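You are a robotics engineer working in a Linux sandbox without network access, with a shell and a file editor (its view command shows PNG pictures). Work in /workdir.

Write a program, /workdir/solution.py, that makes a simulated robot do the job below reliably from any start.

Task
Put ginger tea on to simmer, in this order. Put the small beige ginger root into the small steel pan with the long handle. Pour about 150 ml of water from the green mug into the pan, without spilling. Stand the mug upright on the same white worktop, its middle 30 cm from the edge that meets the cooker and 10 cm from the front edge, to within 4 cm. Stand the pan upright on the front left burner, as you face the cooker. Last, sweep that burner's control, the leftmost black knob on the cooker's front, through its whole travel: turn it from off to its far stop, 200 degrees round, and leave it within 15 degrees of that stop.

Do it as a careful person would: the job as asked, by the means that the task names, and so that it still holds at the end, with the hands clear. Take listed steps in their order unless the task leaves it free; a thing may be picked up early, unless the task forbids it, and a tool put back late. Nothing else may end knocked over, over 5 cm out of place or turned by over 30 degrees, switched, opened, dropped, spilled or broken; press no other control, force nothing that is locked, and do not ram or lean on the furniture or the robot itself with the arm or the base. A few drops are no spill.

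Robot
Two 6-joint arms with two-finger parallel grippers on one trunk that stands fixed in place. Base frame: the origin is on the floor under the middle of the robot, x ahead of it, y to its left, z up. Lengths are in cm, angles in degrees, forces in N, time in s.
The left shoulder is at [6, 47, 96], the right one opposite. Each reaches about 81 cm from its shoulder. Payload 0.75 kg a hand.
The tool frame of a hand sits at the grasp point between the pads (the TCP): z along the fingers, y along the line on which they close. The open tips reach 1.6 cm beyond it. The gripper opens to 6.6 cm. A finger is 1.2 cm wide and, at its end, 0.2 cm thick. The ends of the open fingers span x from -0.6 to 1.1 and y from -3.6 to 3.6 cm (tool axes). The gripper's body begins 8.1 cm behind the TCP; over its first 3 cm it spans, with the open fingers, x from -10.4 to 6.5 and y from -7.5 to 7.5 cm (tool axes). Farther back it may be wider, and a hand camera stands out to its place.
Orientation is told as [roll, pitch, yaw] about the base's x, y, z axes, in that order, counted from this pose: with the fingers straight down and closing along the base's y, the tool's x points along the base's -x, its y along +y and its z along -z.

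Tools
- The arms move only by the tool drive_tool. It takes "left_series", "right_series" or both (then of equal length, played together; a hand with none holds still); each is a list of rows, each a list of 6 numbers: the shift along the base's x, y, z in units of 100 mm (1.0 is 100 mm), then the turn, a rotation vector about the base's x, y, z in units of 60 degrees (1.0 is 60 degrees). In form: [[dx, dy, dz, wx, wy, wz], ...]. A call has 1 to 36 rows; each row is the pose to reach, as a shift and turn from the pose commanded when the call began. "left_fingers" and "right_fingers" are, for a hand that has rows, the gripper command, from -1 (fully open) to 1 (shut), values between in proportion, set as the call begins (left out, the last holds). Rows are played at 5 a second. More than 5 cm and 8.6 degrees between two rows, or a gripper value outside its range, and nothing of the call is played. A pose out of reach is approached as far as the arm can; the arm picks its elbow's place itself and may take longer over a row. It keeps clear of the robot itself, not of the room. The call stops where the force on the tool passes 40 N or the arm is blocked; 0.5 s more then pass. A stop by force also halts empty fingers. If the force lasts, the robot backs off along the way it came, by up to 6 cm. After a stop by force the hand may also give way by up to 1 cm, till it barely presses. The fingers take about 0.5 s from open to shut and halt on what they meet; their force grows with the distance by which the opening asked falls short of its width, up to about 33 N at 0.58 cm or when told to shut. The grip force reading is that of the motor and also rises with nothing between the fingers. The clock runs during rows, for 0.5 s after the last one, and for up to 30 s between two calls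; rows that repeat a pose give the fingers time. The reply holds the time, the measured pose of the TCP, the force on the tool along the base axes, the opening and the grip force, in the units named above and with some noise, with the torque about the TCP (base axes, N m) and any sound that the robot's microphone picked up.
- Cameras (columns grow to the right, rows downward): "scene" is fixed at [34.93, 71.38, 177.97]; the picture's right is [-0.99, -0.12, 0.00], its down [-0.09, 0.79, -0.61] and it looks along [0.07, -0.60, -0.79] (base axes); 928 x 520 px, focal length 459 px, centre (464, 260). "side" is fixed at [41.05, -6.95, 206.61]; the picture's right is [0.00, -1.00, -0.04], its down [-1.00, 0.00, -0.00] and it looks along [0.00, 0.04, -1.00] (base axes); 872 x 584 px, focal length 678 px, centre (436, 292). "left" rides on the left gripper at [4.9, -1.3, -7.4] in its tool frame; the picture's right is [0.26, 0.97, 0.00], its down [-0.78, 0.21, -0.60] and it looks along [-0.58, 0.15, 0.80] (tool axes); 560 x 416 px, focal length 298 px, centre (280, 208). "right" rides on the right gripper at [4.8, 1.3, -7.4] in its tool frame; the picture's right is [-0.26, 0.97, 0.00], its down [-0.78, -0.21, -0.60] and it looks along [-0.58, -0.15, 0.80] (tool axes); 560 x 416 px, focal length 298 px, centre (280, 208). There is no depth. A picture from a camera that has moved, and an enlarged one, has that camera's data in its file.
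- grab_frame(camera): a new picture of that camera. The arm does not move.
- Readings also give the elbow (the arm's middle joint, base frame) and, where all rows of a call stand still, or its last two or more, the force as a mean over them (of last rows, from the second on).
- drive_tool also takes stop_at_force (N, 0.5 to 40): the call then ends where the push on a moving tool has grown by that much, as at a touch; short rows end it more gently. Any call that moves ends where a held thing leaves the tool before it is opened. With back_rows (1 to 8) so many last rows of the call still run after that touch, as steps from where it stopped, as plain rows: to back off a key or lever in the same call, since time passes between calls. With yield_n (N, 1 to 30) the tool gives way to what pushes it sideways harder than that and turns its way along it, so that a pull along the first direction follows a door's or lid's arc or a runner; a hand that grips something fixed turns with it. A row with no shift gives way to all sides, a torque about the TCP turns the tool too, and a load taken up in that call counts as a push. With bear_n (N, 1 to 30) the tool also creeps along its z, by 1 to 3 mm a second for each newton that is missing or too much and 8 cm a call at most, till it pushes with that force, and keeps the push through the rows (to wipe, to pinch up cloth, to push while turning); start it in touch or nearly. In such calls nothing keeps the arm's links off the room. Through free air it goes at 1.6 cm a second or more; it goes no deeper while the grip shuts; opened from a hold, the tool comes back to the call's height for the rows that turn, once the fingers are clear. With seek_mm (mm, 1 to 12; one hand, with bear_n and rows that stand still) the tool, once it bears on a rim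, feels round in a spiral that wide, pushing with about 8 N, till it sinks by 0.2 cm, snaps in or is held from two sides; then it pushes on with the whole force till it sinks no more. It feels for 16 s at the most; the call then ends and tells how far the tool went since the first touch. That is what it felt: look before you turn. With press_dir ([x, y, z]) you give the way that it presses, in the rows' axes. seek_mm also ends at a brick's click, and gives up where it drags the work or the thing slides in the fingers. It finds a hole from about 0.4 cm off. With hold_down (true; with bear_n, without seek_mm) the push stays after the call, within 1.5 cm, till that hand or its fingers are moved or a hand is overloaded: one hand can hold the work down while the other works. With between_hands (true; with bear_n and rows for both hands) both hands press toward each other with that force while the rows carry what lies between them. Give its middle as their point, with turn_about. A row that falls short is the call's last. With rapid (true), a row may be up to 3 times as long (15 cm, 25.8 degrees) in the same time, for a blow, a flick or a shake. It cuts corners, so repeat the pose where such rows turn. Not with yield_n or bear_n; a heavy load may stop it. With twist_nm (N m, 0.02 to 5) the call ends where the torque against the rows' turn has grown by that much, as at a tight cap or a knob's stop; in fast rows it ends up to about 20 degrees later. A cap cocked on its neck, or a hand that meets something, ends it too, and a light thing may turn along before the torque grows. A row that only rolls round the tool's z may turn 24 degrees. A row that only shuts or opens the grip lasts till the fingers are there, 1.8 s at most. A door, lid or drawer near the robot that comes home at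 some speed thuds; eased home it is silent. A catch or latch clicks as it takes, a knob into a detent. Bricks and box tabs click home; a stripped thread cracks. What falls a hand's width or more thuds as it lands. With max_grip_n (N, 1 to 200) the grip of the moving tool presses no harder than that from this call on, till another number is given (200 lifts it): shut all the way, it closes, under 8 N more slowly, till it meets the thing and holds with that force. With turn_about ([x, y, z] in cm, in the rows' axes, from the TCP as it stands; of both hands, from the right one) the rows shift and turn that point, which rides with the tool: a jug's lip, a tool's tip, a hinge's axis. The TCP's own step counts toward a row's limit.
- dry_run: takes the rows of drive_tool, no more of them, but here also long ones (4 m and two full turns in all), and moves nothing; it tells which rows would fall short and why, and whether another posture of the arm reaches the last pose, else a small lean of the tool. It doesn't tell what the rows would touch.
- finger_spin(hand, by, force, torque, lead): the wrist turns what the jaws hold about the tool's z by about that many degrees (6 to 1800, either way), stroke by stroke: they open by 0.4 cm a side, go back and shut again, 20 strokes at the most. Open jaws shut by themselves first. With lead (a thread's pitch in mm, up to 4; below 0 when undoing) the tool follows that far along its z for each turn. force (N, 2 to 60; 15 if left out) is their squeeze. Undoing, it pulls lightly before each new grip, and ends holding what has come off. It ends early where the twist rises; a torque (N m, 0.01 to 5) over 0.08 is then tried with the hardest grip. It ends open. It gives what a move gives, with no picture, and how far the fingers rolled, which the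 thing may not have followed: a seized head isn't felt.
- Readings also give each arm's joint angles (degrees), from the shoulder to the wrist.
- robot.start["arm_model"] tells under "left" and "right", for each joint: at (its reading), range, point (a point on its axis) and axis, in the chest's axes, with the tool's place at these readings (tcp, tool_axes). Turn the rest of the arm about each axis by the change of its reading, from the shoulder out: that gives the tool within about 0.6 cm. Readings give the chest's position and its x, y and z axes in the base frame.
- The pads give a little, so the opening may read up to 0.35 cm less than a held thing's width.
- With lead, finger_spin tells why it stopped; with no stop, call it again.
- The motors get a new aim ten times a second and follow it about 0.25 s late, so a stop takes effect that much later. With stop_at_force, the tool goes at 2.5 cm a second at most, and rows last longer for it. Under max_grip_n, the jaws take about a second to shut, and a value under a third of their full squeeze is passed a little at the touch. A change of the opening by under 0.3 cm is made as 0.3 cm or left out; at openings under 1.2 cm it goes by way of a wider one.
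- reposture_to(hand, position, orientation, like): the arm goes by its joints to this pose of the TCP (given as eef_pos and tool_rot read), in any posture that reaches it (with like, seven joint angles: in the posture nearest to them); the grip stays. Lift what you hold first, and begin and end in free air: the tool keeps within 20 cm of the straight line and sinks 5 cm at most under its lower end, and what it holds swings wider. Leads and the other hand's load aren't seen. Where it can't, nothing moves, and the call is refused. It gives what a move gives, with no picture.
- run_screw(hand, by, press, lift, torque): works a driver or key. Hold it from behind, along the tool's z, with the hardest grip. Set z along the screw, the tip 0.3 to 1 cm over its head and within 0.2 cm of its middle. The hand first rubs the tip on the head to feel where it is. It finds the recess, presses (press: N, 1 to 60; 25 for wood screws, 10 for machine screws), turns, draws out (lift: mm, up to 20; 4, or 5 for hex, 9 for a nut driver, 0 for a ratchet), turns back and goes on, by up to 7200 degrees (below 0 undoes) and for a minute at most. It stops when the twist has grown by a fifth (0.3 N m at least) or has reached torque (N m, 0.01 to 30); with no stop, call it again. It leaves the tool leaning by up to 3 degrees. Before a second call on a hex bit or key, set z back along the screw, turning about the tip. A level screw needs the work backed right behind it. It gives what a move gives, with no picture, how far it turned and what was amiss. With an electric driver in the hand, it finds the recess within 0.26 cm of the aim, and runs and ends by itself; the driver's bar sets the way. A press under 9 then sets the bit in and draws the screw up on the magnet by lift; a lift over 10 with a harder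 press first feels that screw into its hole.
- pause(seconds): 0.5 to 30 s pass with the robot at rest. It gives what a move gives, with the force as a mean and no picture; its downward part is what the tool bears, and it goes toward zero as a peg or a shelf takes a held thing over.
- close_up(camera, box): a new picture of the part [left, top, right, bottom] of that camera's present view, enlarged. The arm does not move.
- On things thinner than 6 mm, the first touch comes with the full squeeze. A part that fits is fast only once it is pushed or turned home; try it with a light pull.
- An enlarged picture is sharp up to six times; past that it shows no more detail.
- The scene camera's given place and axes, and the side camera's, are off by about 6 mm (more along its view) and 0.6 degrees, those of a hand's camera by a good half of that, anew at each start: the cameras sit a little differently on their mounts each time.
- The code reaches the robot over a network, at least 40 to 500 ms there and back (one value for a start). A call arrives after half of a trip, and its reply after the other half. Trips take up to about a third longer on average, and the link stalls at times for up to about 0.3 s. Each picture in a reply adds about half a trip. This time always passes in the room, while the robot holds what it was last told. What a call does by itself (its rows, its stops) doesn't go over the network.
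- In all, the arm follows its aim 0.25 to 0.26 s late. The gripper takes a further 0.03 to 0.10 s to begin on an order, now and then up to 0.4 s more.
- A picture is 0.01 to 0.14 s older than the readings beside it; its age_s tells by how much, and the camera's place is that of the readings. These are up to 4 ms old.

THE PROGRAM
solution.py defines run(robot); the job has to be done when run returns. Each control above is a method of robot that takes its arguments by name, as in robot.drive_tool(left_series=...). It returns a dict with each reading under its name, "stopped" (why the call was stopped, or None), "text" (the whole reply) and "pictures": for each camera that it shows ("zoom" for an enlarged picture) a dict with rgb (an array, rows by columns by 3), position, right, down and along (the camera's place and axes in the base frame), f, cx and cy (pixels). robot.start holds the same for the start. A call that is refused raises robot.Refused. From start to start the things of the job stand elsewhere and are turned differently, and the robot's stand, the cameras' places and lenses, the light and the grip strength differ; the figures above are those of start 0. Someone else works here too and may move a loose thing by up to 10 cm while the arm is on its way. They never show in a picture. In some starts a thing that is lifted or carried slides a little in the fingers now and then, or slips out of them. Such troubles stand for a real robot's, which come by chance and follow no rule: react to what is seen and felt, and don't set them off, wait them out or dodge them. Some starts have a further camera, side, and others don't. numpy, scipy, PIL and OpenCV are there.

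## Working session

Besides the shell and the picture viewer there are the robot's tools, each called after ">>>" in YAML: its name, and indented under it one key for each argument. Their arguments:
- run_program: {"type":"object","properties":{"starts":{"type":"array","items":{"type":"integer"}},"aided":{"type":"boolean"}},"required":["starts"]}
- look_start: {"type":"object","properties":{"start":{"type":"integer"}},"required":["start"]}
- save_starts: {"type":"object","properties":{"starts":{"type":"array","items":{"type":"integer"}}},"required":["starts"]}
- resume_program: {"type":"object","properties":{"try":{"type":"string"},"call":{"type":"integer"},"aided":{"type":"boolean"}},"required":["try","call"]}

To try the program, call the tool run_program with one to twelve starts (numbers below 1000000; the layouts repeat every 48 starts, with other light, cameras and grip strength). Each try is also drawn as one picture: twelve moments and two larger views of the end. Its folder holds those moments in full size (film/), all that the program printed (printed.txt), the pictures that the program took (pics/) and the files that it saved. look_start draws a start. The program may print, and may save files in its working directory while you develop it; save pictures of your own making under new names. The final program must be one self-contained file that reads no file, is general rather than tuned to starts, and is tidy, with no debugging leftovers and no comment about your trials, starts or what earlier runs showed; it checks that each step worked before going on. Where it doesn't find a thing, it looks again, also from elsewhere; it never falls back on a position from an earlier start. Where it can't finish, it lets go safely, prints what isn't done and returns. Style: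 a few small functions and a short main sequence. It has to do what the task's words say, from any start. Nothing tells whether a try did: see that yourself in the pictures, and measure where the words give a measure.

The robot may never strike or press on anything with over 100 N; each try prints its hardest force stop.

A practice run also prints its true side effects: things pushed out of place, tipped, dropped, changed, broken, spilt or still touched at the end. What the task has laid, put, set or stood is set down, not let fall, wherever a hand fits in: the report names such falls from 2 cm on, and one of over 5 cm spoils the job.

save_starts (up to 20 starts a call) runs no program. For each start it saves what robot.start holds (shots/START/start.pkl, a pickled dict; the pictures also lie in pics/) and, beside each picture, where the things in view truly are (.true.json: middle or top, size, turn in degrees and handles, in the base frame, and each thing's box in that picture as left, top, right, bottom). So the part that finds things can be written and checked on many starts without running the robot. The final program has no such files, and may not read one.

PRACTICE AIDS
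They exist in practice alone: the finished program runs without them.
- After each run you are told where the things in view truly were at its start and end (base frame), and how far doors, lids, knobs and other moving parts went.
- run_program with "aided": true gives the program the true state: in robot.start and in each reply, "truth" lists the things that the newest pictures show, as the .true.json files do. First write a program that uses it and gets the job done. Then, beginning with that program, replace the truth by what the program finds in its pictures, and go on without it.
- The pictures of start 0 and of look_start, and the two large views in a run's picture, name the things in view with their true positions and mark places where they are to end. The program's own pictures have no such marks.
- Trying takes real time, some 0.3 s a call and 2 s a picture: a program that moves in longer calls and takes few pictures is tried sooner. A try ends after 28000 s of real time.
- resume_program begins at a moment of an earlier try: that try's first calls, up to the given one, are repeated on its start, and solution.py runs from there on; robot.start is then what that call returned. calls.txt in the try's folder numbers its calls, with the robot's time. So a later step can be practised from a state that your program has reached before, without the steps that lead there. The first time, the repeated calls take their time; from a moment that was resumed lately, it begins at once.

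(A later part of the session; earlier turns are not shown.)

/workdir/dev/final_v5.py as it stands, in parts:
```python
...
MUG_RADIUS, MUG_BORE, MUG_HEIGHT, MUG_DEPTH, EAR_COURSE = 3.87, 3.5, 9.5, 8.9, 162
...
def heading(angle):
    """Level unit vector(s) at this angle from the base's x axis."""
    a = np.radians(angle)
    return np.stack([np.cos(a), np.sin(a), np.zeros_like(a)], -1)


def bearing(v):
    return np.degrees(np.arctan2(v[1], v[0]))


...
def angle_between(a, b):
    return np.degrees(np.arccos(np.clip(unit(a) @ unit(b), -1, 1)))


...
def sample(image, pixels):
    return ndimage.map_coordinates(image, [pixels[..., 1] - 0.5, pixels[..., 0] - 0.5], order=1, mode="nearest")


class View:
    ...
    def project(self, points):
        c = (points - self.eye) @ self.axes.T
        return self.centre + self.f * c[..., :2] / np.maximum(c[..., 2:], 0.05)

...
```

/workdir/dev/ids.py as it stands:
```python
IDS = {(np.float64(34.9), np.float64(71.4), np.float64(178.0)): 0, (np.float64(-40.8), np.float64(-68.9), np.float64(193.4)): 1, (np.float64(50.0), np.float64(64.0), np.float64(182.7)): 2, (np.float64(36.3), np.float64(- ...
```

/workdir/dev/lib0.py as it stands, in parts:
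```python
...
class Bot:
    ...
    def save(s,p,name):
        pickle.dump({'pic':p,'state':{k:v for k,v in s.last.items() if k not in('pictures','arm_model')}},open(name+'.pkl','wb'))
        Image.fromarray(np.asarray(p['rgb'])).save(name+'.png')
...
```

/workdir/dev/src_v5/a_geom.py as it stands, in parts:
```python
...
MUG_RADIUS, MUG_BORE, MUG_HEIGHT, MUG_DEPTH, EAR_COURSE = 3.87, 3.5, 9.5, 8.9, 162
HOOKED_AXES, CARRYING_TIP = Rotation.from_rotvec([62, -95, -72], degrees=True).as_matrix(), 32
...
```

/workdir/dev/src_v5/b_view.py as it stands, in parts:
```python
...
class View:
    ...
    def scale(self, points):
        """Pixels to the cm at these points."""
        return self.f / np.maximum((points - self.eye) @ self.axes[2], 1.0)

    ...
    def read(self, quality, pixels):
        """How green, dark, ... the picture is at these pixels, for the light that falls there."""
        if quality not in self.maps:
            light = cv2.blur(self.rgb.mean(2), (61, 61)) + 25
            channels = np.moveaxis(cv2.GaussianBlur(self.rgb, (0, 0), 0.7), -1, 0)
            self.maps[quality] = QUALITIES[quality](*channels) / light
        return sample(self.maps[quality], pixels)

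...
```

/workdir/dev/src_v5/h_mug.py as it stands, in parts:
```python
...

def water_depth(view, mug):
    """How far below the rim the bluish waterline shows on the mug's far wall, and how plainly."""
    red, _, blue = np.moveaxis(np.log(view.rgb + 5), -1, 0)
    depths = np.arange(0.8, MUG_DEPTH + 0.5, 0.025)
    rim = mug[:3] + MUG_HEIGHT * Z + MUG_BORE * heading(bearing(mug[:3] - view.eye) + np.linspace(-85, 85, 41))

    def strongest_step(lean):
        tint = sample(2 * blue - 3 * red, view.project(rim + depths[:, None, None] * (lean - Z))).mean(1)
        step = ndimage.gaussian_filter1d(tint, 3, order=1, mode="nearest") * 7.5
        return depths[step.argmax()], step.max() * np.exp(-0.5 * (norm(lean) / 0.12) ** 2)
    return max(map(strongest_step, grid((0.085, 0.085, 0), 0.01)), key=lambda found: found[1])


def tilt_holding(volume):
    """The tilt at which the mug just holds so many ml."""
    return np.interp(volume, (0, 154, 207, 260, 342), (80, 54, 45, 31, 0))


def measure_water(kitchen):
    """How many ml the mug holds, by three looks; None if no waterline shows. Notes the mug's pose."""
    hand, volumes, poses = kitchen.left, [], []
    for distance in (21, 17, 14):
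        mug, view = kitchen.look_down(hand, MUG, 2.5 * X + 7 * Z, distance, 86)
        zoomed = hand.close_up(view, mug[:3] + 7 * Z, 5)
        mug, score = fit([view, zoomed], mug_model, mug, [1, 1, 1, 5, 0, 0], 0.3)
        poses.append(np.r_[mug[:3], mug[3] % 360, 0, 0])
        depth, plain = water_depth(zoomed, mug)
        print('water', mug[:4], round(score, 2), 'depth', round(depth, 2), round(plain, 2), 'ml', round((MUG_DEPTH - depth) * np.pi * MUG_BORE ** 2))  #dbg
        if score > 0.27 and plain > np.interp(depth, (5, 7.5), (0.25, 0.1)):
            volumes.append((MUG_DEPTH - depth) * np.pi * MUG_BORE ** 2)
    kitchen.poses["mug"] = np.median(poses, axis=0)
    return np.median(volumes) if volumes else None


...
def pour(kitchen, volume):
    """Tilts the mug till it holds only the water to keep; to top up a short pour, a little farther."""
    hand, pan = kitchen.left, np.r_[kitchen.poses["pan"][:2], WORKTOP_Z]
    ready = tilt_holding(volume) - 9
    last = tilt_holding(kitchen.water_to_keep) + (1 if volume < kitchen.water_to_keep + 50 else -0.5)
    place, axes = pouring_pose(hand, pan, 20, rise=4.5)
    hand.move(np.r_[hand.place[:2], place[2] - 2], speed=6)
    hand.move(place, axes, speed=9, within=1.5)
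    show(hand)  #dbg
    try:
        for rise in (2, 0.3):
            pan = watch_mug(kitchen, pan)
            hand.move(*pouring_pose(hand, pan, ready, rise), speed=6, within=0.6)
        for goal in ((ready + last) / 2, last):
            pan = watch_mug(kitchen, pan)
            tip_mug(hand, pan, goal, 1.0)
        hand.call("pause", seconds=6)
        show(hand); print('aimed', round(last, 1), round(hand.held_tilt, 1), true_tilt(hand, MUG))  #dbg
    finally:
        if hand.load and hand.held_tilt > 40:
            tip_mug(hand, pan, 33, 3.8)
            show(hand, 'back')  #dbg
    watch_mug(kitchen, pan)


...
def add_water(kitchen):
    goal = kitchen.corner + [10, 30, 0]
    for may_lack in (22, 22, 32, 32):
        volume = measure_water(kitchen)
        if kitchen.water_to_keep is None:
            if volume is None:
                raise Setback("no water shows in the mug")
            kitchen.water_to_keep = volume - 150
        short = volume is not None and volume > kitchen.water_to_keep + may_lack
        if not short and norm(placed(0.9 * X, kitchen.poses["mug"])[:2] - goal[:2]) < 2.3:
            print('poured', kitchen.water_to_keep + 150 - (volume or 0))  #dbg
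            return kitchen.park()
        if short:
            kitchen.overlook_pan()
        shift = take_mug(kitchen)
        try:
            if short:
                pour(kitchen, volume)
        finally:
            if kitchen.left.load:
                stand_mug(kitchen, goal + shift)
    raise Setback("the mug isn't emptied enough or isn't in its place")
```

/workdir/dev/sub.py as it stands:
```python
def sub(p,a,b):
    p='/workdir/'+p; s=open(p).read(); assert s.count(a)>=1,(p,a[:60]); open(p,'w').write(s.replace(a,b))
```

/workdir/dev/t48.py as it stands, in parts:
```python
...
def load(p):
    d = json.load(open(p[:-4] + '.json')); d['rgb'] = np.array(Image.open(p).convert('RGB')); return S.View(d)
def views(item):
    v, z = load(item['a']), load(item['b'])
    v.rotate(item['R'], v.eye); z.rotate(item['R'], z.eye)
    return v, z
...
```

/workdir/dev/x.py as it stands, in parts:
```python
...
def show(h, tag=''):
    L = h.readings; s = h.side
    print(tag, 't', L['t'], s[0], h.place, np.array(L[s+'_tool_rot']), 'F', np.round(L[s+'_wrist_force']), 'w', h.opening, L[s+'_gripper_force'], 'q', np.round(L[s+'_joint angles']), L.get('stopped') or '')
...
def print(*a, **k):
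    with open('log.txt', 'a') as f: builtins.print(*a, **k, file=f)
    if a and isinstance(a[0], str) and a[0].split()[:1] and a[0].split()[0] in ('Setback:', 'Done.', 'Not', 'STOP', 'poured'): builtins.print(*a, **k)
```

View /workdir/dev/v_a.png

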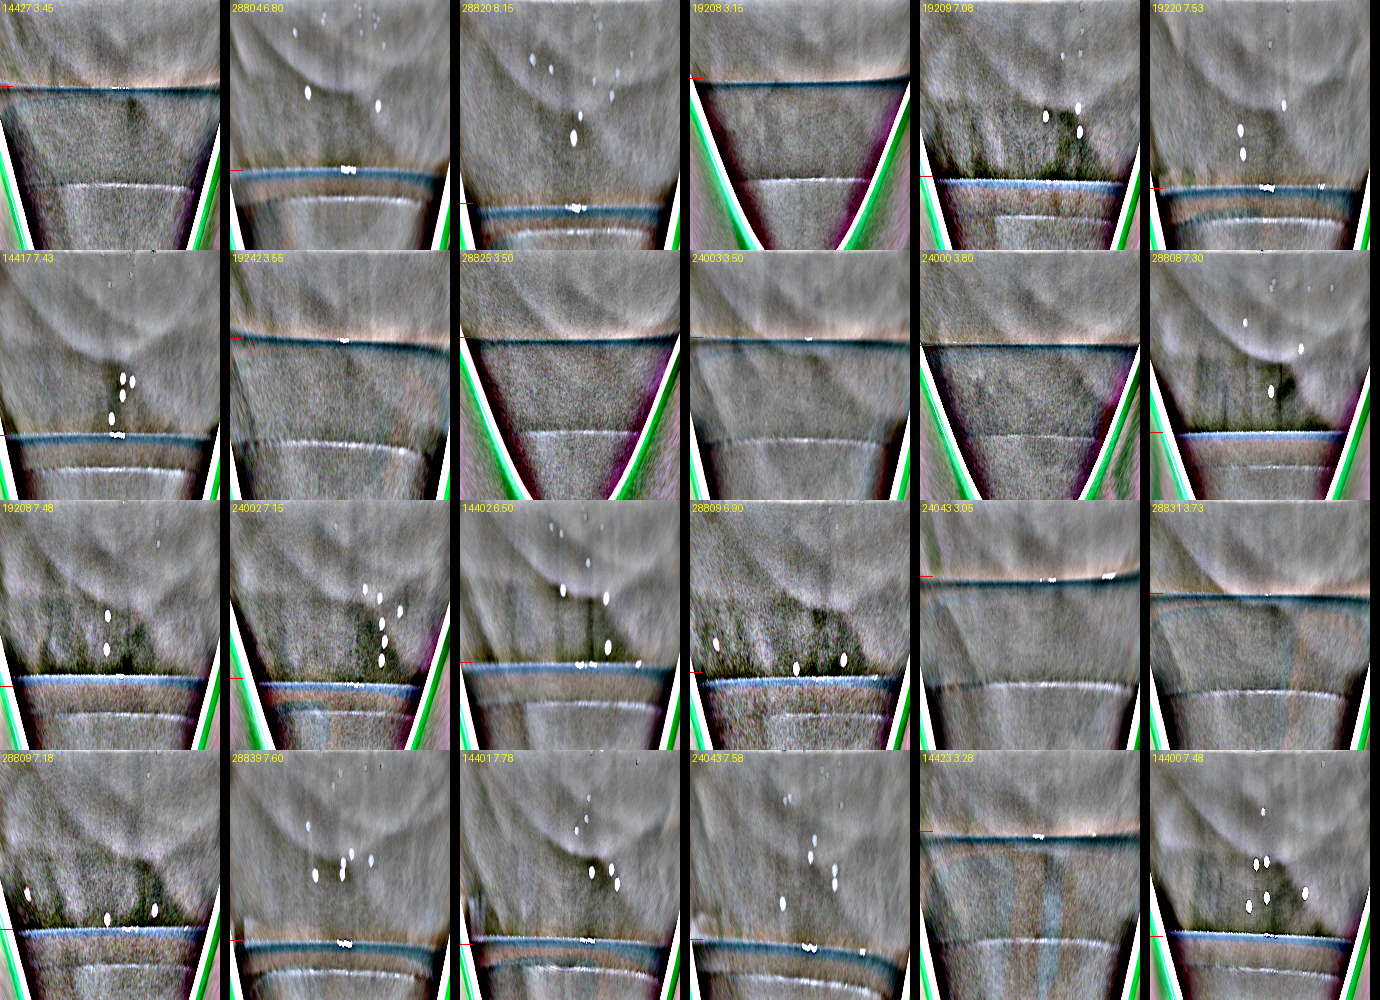

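```bash
cd /workdir; cat > dev/t50.py <<'E'
import sys, pickle
import numpy as np
sys.path.insert(0, 'dev')
import final_v5 as S
from final_v5 import *
from t48 import views
from multiprocessing import Pool
M = pickle.load(open('dev/mugs.pkl', 'rb'))
def lines(view, mug, half=45, curves=np.arange(0, 1.6, 0.15)):
    red, green, blue = np.moveaxis(np.log(view.rgb + 5), -1, 0)
    depths = np.arange(0.8, 11, 0.025)
    angles = np.linspace(-half, half, 61)
    course = bearing(mug[:3] - view.eye)
    rim = mug[:3] + MUG_HEIGHT * Z + MUG_BORE * heading(course + angles)
    def profile(image, lean, curve=0.0):
        down = depths[:, None] + curve * (1 - np.cos(np.radians(angles)))
        return sample(image, view.project(rim + down[..., None] * (lean * heading(course + 90) - Z))).mean(1)
    tint = 2 * blue - 3 * red
    steps = [(ndimage.gaussian_filter1d(profile(tint, lean), 3, order=1, mode='nearest') * 7.5, lean) for lean in np.arange(-0.09, 0.091, 0.0075)]
    step, lean = max(steps, key=lambda s: s[0][depths < 9.6].max())
    water = depths[step[depths < 9.6].argmax()]
    ok = (depths > water + 0.35) & (depths > 6) & (depths < 10.5)
    best = (0, 0, 0)
    for c in curves:
        ridge = -ndimage.gaussian_filter1d(profile(red + green + blue, lean, c), 3, order=2, mode='nearest') * 9 * ok
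        best = max(best, (ridge.max(), depths[ridge.argmax()], c))
    view_angle = angle_between(-Z, mug[:3] + 5 * Z + MUG_BORE * heading(course) - view.eye)
    return water, step[depths < 9.6].max(), lean, best[1], best[0], best[2], view_angle, view.eye[2] - mug[2] - MUG_HEIGHT
def one(m):
    v, z = views(m)
    return lines(z, m['mug'])
if __name__ == '__main__':
    with Pool(2) as p: out = np.array(p.map(one, M))
    np.save('dev/lines.npy', out)
    np.set_printoptions(precision=2, suppress=True, linewidth=200)
    for name, sel in (('full', out[:, 0] < 5), ('after', out[:, 0] >= 5)):
        print(name, sel.sum()); print(np.percentile(out[sel], [2, 10, 50, 90, 98], axis=0))
E
time OMP_NUM_THREADS=1 OPENBLAS_NUM_THREADS=1 python3 dev/t50.py
```

```text
full 145
[[ 3.12  0.41 -0.01  7.18  0.06  0.   27.12 16.49]
 [ 3.33  0.44 -0.01  7.23  0.07  0.   28.27 17.09]
 [ 3.6   0.49 -0.01  7.55  0.1   0.15 32.14 20.64]
 [ 3.85  0.53  0.01  7.75  0.15  0.45 39.1  25.54]
 [ 3.9   0.56  0.01  7.8   0.17  0.92 39.62 26.23]]
after 164
[[ 6.36  0.12 -0.01  7.94  0.05  0.   26.12 17.21]
 [ 6.8   0.15 -0.01  8.21  0.07  0.   27.62 17.68]
 [ 7.38  0.24  0.    8.68  0.11  0.15 31.89 20.82]
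 [ 7.84  0.31  0.    8.93  0.14  0.3  35.   25.76]
 [ 8.11  0.35  0.01  9.2   0.15  0.45 36.69 26.8 ]]
real	0m16.284s
user	0m30.235s
sys	0m1.365s
```

```bash
cd /workdir; cat > dev/t51.py <<'E'
import sys, pickle
import numpy as np
M = pickle.load(open('dev/mugs.pkl', 'rb')); L = np.load('dev/lines.npy')
D, A = float(sys.argv[1]), np.pi*3.5**2
def solve(w, f, th, H):
    th = np.radians(th); k = np.cos(th)/np.sqrt(1.333**2 - np.sin(th)**2)
    return D*(f-w)/k/(w+(f-w)/k)
groups = {}
for m, l in zip(M, L):
    h = solve(l[0], l[3], l[6], l[7])
    groups.setdefault(m['run'], []).append((h*A, (8.9-m['depth'])*A, (8.9-l[0])*A, l[0]+(l[3]-l[0])/ (np.cos(np.radians(l[6]))/np.sqrt(1.333**2 - np.sin(np.radians(l[6]))**2))))
sp = []; tot = []
for run, g in groups.items():
    g = np.array(g); n = len(g)//3*3
    t = g[:n].reshape(-1, 3, 4)
    sp += [(t[i, :, 0].mean() > 140, *t[i, :, :3].std(0, ddof=1)) for i in range(len(t))]
    tot += [(x[0] > 140, x[3]) for x in g]
    print(run[-5:], ' | '.join(' '.join(f'{x:3.0f}' for x in tt[:, 0]) for tt in t), '  poured', round(np.median(t[0, :, 0]) - np.median(t[-1, :, 0])), ' old', np.median(t[0, :, 1]).round(), np.median(t[-1, :, 1]).round())
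sp = np.array(sp); tot = np.array(tot)
for k in (1, 0): print('std new/old/plain', np.median(sp[sp[:, 0] == k, 1:], 0).round(1), np.mean(sp[sp[:, 0] == k, 1:], 0).round(1), 'total depth', np.median(tot[tot[:, 0] == k, 1]).round(2))
E
python3 dev/t51.py 8.9
```

```text
19208 221 217 217 |  82  79  78   poured 138  old 214.0 60.0
19209 217 216 211 |  78  76  75   poured 141  old 215.0 70.0
19212 207 209 216 |  63  64  68   poured 146  old 207.0 50.0
19220 209 209 207 |  66  70  64   poured 142  old 205.0 53.0
19235 212 211 210 |  86  85  85 |  85  84  84   poured 127  old 213.0 85.0
19236 211 209 209 |  71  70  68   poured 139  old 208.0 69.0
19238 203 204 203 |  49  49  49   poured 154  old 197.0 38.0
19240 216 214 214 |  76  76  76   poured 139  old 209.0 61.0
19242 212 211 211 |  59  61  62   poured 151  old 206.0 55.0
19243 214 210 211 |  71  73  71   poured 139  old 206.0 64.0
19245 216 217 214 |  91  92  88   poured 125  old 222.0 95.0
19246 214 210 207 |  79  77  76   poured 132  old 205.0 72.0
24000 209 207 206 |  64  64  66   poured 142  old 199.0 42.0
24002 207 207 205 |  62  60  60   poured 147  old 206.0 62.0
24003 213 213 213 |  63  64  44   poured 150  old 208.0 49.0
24006 210 209 207 |  71  77  73 |  73  71  71 |  68  73  73   poured 136  old 210.0 78.0
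24007 200 201 202 |  62  62  61   poured 139  old 198.0 39.0
24017 212 203 207 |  64  63  63   poured 144  old 208.0 71.0
24021 206 205 205 |  62  62  59   poured 143  old 199.0 68.0
24023 216 207 206 |  71  70  78   poured 135  old 204.0 53.0
24024 206 201 200 |  64  63  64   poured 137  old 196.0 56.0
24027 216 210 209 |  71  68  68   poured 142  old 204.0 67.0
24030 212 209 210 |  70  69  68   poured 140  old 206.0 51.0
24043 222 222 209 |  65  71  66   poured 155  old 225.0 60.0
28801 228 215 231 |  94  94  93   poured 134  old 231.0 101.0
28804 220 210 204 |  62  64  66   poured 146  old 214.0 68.0
28808 209 209 203 |  79  74  75 |  78  75  74 |  78  73  74   poured 136  old 208.0 65.0
28809 221 220 217 |  80  77  78   poured 142  old 216.0 77.0
28820 212 203 202 |  64  61  62 |  49  47  46   poured 156  old 202.0 29.0
28825 210 206 206 |  70  70  68   poured 136  old 202.0 66.0
28827 215 212 212 |  64  63  65   poured 147  old 208.0 55.0
28831 205 204 205 |  59  60  62   poured 145  old 199.0 63.0
28837 214 213 213 |  70  71  71   poured 142  old 208.0 58.0
28839 208 207 209 |  58  59  59   poured 149  old 205.0 47.0
28845 222 213 212 |  71  72  70   poured 142  old 210.0 58.0
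28846 213 211 209 |  71  68  70   poured 141  old 207.0 52.0
14400 217 215 216 |  74  73  72   poured 143  old 210.0 60.0
14401 208 203 203 |  60  59  58   poured 144  old 199.0 51.0
14402 222 220 218 |  82  84  80   poured 138  old 217.0 75.0
14403 204 204 205 |  51  52 185   poured 153  old 199.0 24.0
14406 222 219 215 |  75  77  73   poured 144  old 216.0 66.0
14417 226 215 214 |  74  72  72 |  75  71  72   poured 143  old 207.0 59.0
14421 205 200 201 |  44  46  45   poured 156  old 195.0 48.0
14422 215 212 210 |  66  67  66   poured 146  old 208.0 51.0
14423 216 214 214 |  69  69  70   poured 145  old 211.0 70.0
14427 211 208 204 |  59  60  59   poured 149  old 206.0 54.0
14429 202 202 202 |  53  54  52   poured 150  old 199.0 31.0
14441 203 202 202 |  53  56  53   poured 149  old 199.0 60.0
std new/old/plain [1.9 4.3 3.1] [2.6 5.2 4.1] total depth 9.36
std new/old/plain [1.5 9.1 7.3] [ 3.  10.8 10. ] total depth 9.24
```

```bash
cd /workdir; cat > dev/t52.py <<'E'
import sys, pickle
import numpy as np
sys.path.insert(0, 'dev')
from final_v5 import *
from t48 import views
from multiprocessing import Pool
M = pickle.load(open('dev/mugs.pkl', 'rb'))
def water_lines(view, mug, half, sig):
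    red, green, blue = np.moveaxis(np.log(view.rgb + 5), -1, 0)
    depths, course = np.arange(0.8, 11, 0.025), bearing(mug[:3] - view.eye)
    rim = mug[:3] + MUG_HEIGHT * Z + MUG_BORE * heading(course + np.linspace(-half, half, 61))
    def slope(image, lean, order):
        wall = view.project(rim + depths[:, None, None] * (lean * heading(course + 90) - Z))
        return ndimage.gaussian_filter1d(sample(image, wall).mean(1), sig, order=order, mode="nearest")
    tint = 2 * blue - 3 * red
    step, lean = max(((slope(tint, lean, 1) * (depths < 9.5), lean) for lean in np.linspace(-0.06, 0.06, 25)), key=lambda f: f[0].max())
    water = depths[step.argmax()]
    floors = water + (depths - water) / 0.7
    ridge = -slope(red + green + blue, lean, 2) * (depths > water + 0.35) * (abs(floors - 9.3) < 1.2)
    return water, depths[ridge.argmax()], step.max() * 2.5 * sig, ridge.max() * sig * sig, angle_between(-Z, mug[:3] + 5 * Z + MUG_BORE * heading(course) - view.eye), lean
V = [(45, 3), (35, 3), (55, 3), (45, 2)]
def one(m):
    v, z = views(m)
    return [water_lines(z, m['mug'], *a) for a in V]
if __name__ == '__main__':
    with Pool(2) as p: out = np.array(p.map(one, M))
    np.save('dev/lines2.npy', out)
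    np.set_printoptions(precision=2, suppress=True, linewidth=200)
    runs = np.array([m['run'] for m in M])
    groups = [np.flatnonzero(runs == r)[i:i+3] for r in dict.fromkeys(runs) for i in range(0, (runs == r).sum()//3*3, 3)]
    for j, a in enumerate(V):
        w, f, step, ridge, th, lean = out[:, j].T
        for name, k in (('const', 0.7), ('angle', np.cos(np.radians(th))/np.sqrt(1.333**2-np.sin(np.radians(th))**2)*1.012), ('angle2', 0.7 - (th-32)*0.008)):
            total = w + (f-w)/k; ml = (8.9 - 9.25*w/total)*38.5
            sd = np.array([(ml[g].mean() > 140, ml[g].std(ddof=1)) for g in groups])
            print(a, name, [(round(np.median(sd[sd[:, 0] == c, 1]), 1), round(np.mean(sd[sd[:, 0] == c, 1]), 1), round(sd[sd[:, 0] == c, 1].max()), round(np.median(total[(w < 5) == c]), 2)) for c in (1, 0)])
        print('   step', np.percentile(step[w < 5], [0, 5, 50]), np.percentile(step[w > 5], [0, 5, 50]), 'ridge', np.percentile(ridge, [0, 5, 50]), 'lean', np.percentile(lean, [0, 2, 98, 100]))
E
time OMP_NUM_THREADS=1 OPENBLAS_NUM_THREADS=1 python3 dev/t52.py | sed 's/np.float64//g'
```

```text
(45, 3) const [((2.1), (3.1), 10, (9.25)), ((1.4), (3.7), 76, (9.22))]
(45, 3) angle [((2.0), (2.7), 10, (9.31)), ((1.4), (3.6), 78, (9.23))]
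(45, 3) angle2 [((2.1), (2.7), 10, (9.33)), ((1.4), (3.7), 80, (9.24))]
   step [0.06 0.43 0.49] [0.1  0.14 0.25] ridge [0.01 0.06 0.1 ] lean [-0.04 -0.01  0.01  0.01]
(35, 3) const [((1.9), (3.0), 9, (9.25)), ((1.4), (3.8), 77, (9.23))]
(35, 3) angle [((1.7), (2.6), 9, (9.31)), ((1.4), (3.6), 79, (9.22))]
(35, 3) angle2 [((1.9), (2.6), 10, (9.33)), ((1.6), (3.7), 81, (9.23))]
   step [0.07 0.43 0.5 ] [0.11 0.15 0.25] ridge [0.01 0.07 0.11] lean [-0.05 -0.02  0.01  0.01]
(55, 3) const [((2.3), (3.1), 10, (9.25)), ((1.4), (3.8), 77, (9.23))]
(55, 3) angle [((2.1), (2.8), 9, (9.31)), ((1.3), (3.7), 79, (9.24))]
(55, 3) angle2 [((2.0), (2.8), 10, (9.33)), ((1.3), (3.8), 81, (9.25))]
   step [0.06 0.42 0.48] [0.11 0.15 0.24] ridge [0.01 0.06 0.09] lean [-0.04 -0.01  0.01  0.01]
(45, 2) const [((2.4), (3.1), 10, (9.22)), ((1.4), (2.1), 20, (9.22))]
(45, 2) angle [((2.1), (2.7), 10, (9.29)), ((1.2), (1.9), 20, (9.22))]
(45, 2) angle2 [((2.0), (2.7), 10, (9.31)), ((1.4), (2.0), 19, (9.23))]
   step [0.32 0.34 0.41] [0.1  0.14 0.21] ridge [0.01 0.04 0.07] lean [-0.04 -0.01  0.01  0.01]
real	0m38.663s
user	1m12.620s
sys	0m3.054s
```

```bash
cd /workdir/dev; cat > ed.py <<'E'
from sub import sub
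s = open('../src/h_mug.py').read()
a, b = s.index('def water_depth'), s.index('def tilt_holding')
new = '''def water_volume(view, mug):
    """The ml that the mug holds, by two lines on its far wall; None if they don't show.

    One is the bluish waterline. The other, bright and lifted by refraction, is the floor's edge and gives the scale.
    """
    red, green, blue = np.moveaxis(np.log(view.rgb + 5), -1, 0)
    depths, course = np.arange(0.8, 11, 0.025), bearing(mug[:3] - view.eye)
    rim = mug[:3] + MUG_HEIGHT * Z + MUG_BORE * heading(course + np.linspace(-45, 45, 61))

    def change_down_wall(image, lean, order):
        wall = view.project(rim + depths[:, None, None] * (lean * heading(course + 90) - Z))
        return ndimage.gaussian_filter1d(sample(image, wall).mean(1), 2, order=order, mode="nearest")
    tint, leans = 2 * blue - 3 * red, np.linspace(-0.06, 0.06, 25)
    steps = np.array([change_down_wall(tint, lean, 1)[depths < 9.5] for lean in leans])
    lean, water = leans[steps.max(1).argmax()], depths[steps.max(0).argmax()]
    floors = water + (depths - water) / REFRACTION
    likely = (depths > water + 0.35) & (abs(floors - MUG_FLOOR_LINE) < 1.2)
    ridge = -change_down_wall(red + green + blue, lean, 2) * likely
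    print('lines', round(water, 2), round(steps.max(), 3), round(floors[ridge.argmax()], 2), round(ridge.max(), 4), end=' ')  #dbg
    if steps.max() < np.interp(water, (5, 7), (0.04, 0.014)) or ridge.max() <= 0:
        return None
    return (MUG_DEPTH - water * MUG_FLOOR_LINE / floors[ridge.argmax()]) * np.pi * MUG_BORE ** 2


'''
open('../src/h_mug.py', 'w').write(s[:a] + new + s[b:])
s = open('../src/h_mug.py').read()
a, b = s.index('        depth, plain = water_depth(zoomed, mug)'), s.index('    kitchen.poses["mug"] = np.median')
s = s[:a] + '''        volume = water_volume(zoomed, mug)
        print('water', mug[:4], round(score, 2), 'ml', volume and round(volume))  #dbg
        if score > 0.24 and volume is not None:
            volumes.append(volume)
''' + s[b:]
open('../src/h_mug.py', 'w').write(s)
sub('src/h_mug.py', "(1 if volume < kitchen.water_to_keep + 50 else -0.5)", "(1.3 if volume < kitchen.water_to_keep + 50 else 0)")
sub('src/h_mug.py', "(22, 22, 32, 32)", "(18, 18, 28, 28)")
E
python3 ed.py; cd ..; sed -n 18,36p src/a_geom.py
```

```text
SHOULDERS = {"left": np.array([6.0, 47.0, 96.0]), "right": np.array([6.0, -47.0, 96.0])}
UPPER_ARM, FOREARM, HAND_LENGTH, ELBOW_OFFSET = 30.6, 30.0, 20.0, 11.25
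FULL_STRETCH = 58.5
CAMERA_PLACE = np.array([4.9, 0, -7.4])
JOINT_RANGE = np.array([(-175, 175), (-104, 70), (0, 0), (2, 178), (-175, 175), (-105, 126), (-175, 175)])

WORKTOP_Z, GRATE_Z, CLEAR_Z = 91.4, 94.6, 108.0
MUG_RADIUS, MUG_BORE, MUG_HEIGHT, MUG_DEPTH, EAR_COURSE = 3.87, 3.5, 9.5, 8.9, 162
HOOKED_AXES, CARRYING_TIP = Rotation.from_rotvec([62, -95, -72], degrees=True).as_matrix(), 32
PAN_RADIUS, PAN_HEIGHT, HANDLE_COURSE = 6.8, 6.9, -125
DIAL_RADIUS, KNOB_TRAVEL = 3.1, 200
LOOKS = 5


# ---------------------------------------------------------------- geometry

def norm(v):
    return np.linalg.norm(v, axis=-1)
```

```bash
cd /workdir/dev; cat > ed.py <<'E'
from sub import sub
sub('src/a_geom.py', "HOOKED_AXES, CARRYING_TIP =", "MUG_FLOOR_LINE, REFRACTION = 9.22, 0.7\nHOOKED_AXES, CARRYING_TIP =")
E
python3 ed.py; cd ..; dev/mk.sh; python3 dev/lint.py; cp solution.py dev/final_v6.py; cat > dev/t53.py <<'E'
import sys, pickle
import numpy as np
sys.path.insert(0, 'dev')
import final_v6 as S
from t48 import views
from multiprocessing import Pool
M = pickle.load(open('dev/mugs.pkl', 'rb'))
def one(m):
    v, z = views(m); x = S.water_volume(z, m['mug'])
    return np.nan if x is None or m['score'] <= 0.24 else x
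if __name__ == '__main__':
    with Pool(2) as p: out = np.array(p.map(one, M))
    runs = np.array([m['run'] for m in M]); poured = []
    for r in dict.fromkeys(runs):
        g = out[runs == r]; t = g[:len(g)//3*3].reshape(-1, 3); m = np.nanmedian(t, 1); poured.append(m[0]-m[-1])
        print(r[:3], r[9:], ' | '.join(' '.join(f'{x:3.0f}' for x in tt) for tt in t), ' poured', round(m[0]-m[-1]))
    print(np.mean(poured).round(1), np.std(poured).round(1))
E
OMP_NUM_THREADS=1 python3 dev/t53.py
```

```text
built
1421 lines
089 19208 212 209 207 |  71  69  68  poured 140
089 19209 208 207 201 |  67  65  64  poured 142
089 19212 202 205 210 |  54  54  56  poured 151
089 19220 204 203 202 |  57  60  53  poured 146
089 19235 207 206 203 |  76  76  75 |  76  76  74  poured 131
089 19236 201 200 198 |  59  58  57  poured 143
089 19238 199 198 198 |  39  37  37  poured 161
089 19240 211 209 209 |  67  66  65  poured 143
089 19242 207 206 206 |  51  51  50  poured 156
089 19243 210 205 204 |  64  62  59  poured 142
089 19245 212 211 208 |  84  81  78  poured 130
089 19246 205 201 197 |  68  65  65  poured 136
094 24000 200 196 195 |  53  53  55  poured 143
094 24002 199 199 196 |  49  50  49  poured 149
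094 24003 209 208 206 |  54  55  54  poured 154
094 24006 201 200 198 |  60  65  63 |  59  58  59 | nan  61  62  poured 138
094 24007 196 197 195 |  53  51  50  poured 146
094 24017 209 198 202 |  53  54  51  poured 149
094 24021 201 200 199 |  51  53  48  poured 149
094 24023 212 202 200 |  61  60  95  poured 141
094 24024 202 195 195 |  54  54  53  poured 141
094 24027 210 205 204 |  60  58  57  poured 147
094 24030 204 201 199 |  58  57  58  poured 143
094 24043 217 217 202 |  56  60  56  poured 161
098 28801 225 209 226 |  87  86  82  poured 139
098 28804 215 204 196 |  53  54  57  poured 150
098 28808 199 199 192 |  66  62  61 |  65  61  62 |  65  62  61  poured 138
098 28809 212 209 208 |  69  68  65  poured 141
098 28820 206 198 196 |  55  51  50 |  38  36  36  poured 162
098 28825 200 198 195 |  59  58  57  poured 140
098 28827 209 207 206 |  54  53  53  poured 154
098 28831 201 199 199 |  50  50  52  poured 149
098 28837 210 208 208 |  62  61  60  poured 147
098 28839 205 203 202 |  49  49  48  poured 154
098 28845 218 208 206 |  61  61  60  poured 147
098 28846 205 202 199 |  59  59  57  poured 143
088 14400 209 206 206 |  62  61  62  poured 144
088 14401 202 198 197 |  49  49  48  poured 149
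088 14402 213 212 210 |  72  74  71  poured 140
088 14403 200 200 199 |  42  41  40  poured 159
088 14406 215 211 206 |  63  65  64  poured 147
088 14417 221 210 209 |  65  61  61 |  66  61  61  poured 149
088 14421 201 195 195 |  34  36  33  poured 161
088 14422 206 203 201 |  54  56  56  poured 146
088 14423 211 210 209 |  60  59  61  poured 150
088 14427 206 203 197 |  49  49  47  poured 154
088 14429 198 196 197 |  43  43  42  poured 154
088 14441 199 198 196 |  43 nan  41  poured 155
146.9 7.5
```

```bash
cd /workdir; rm -rf dev/src_v6; cp -r src dev/src_v6; cmp solution.py dev/final_v6.py
```

```text
(no output)
```

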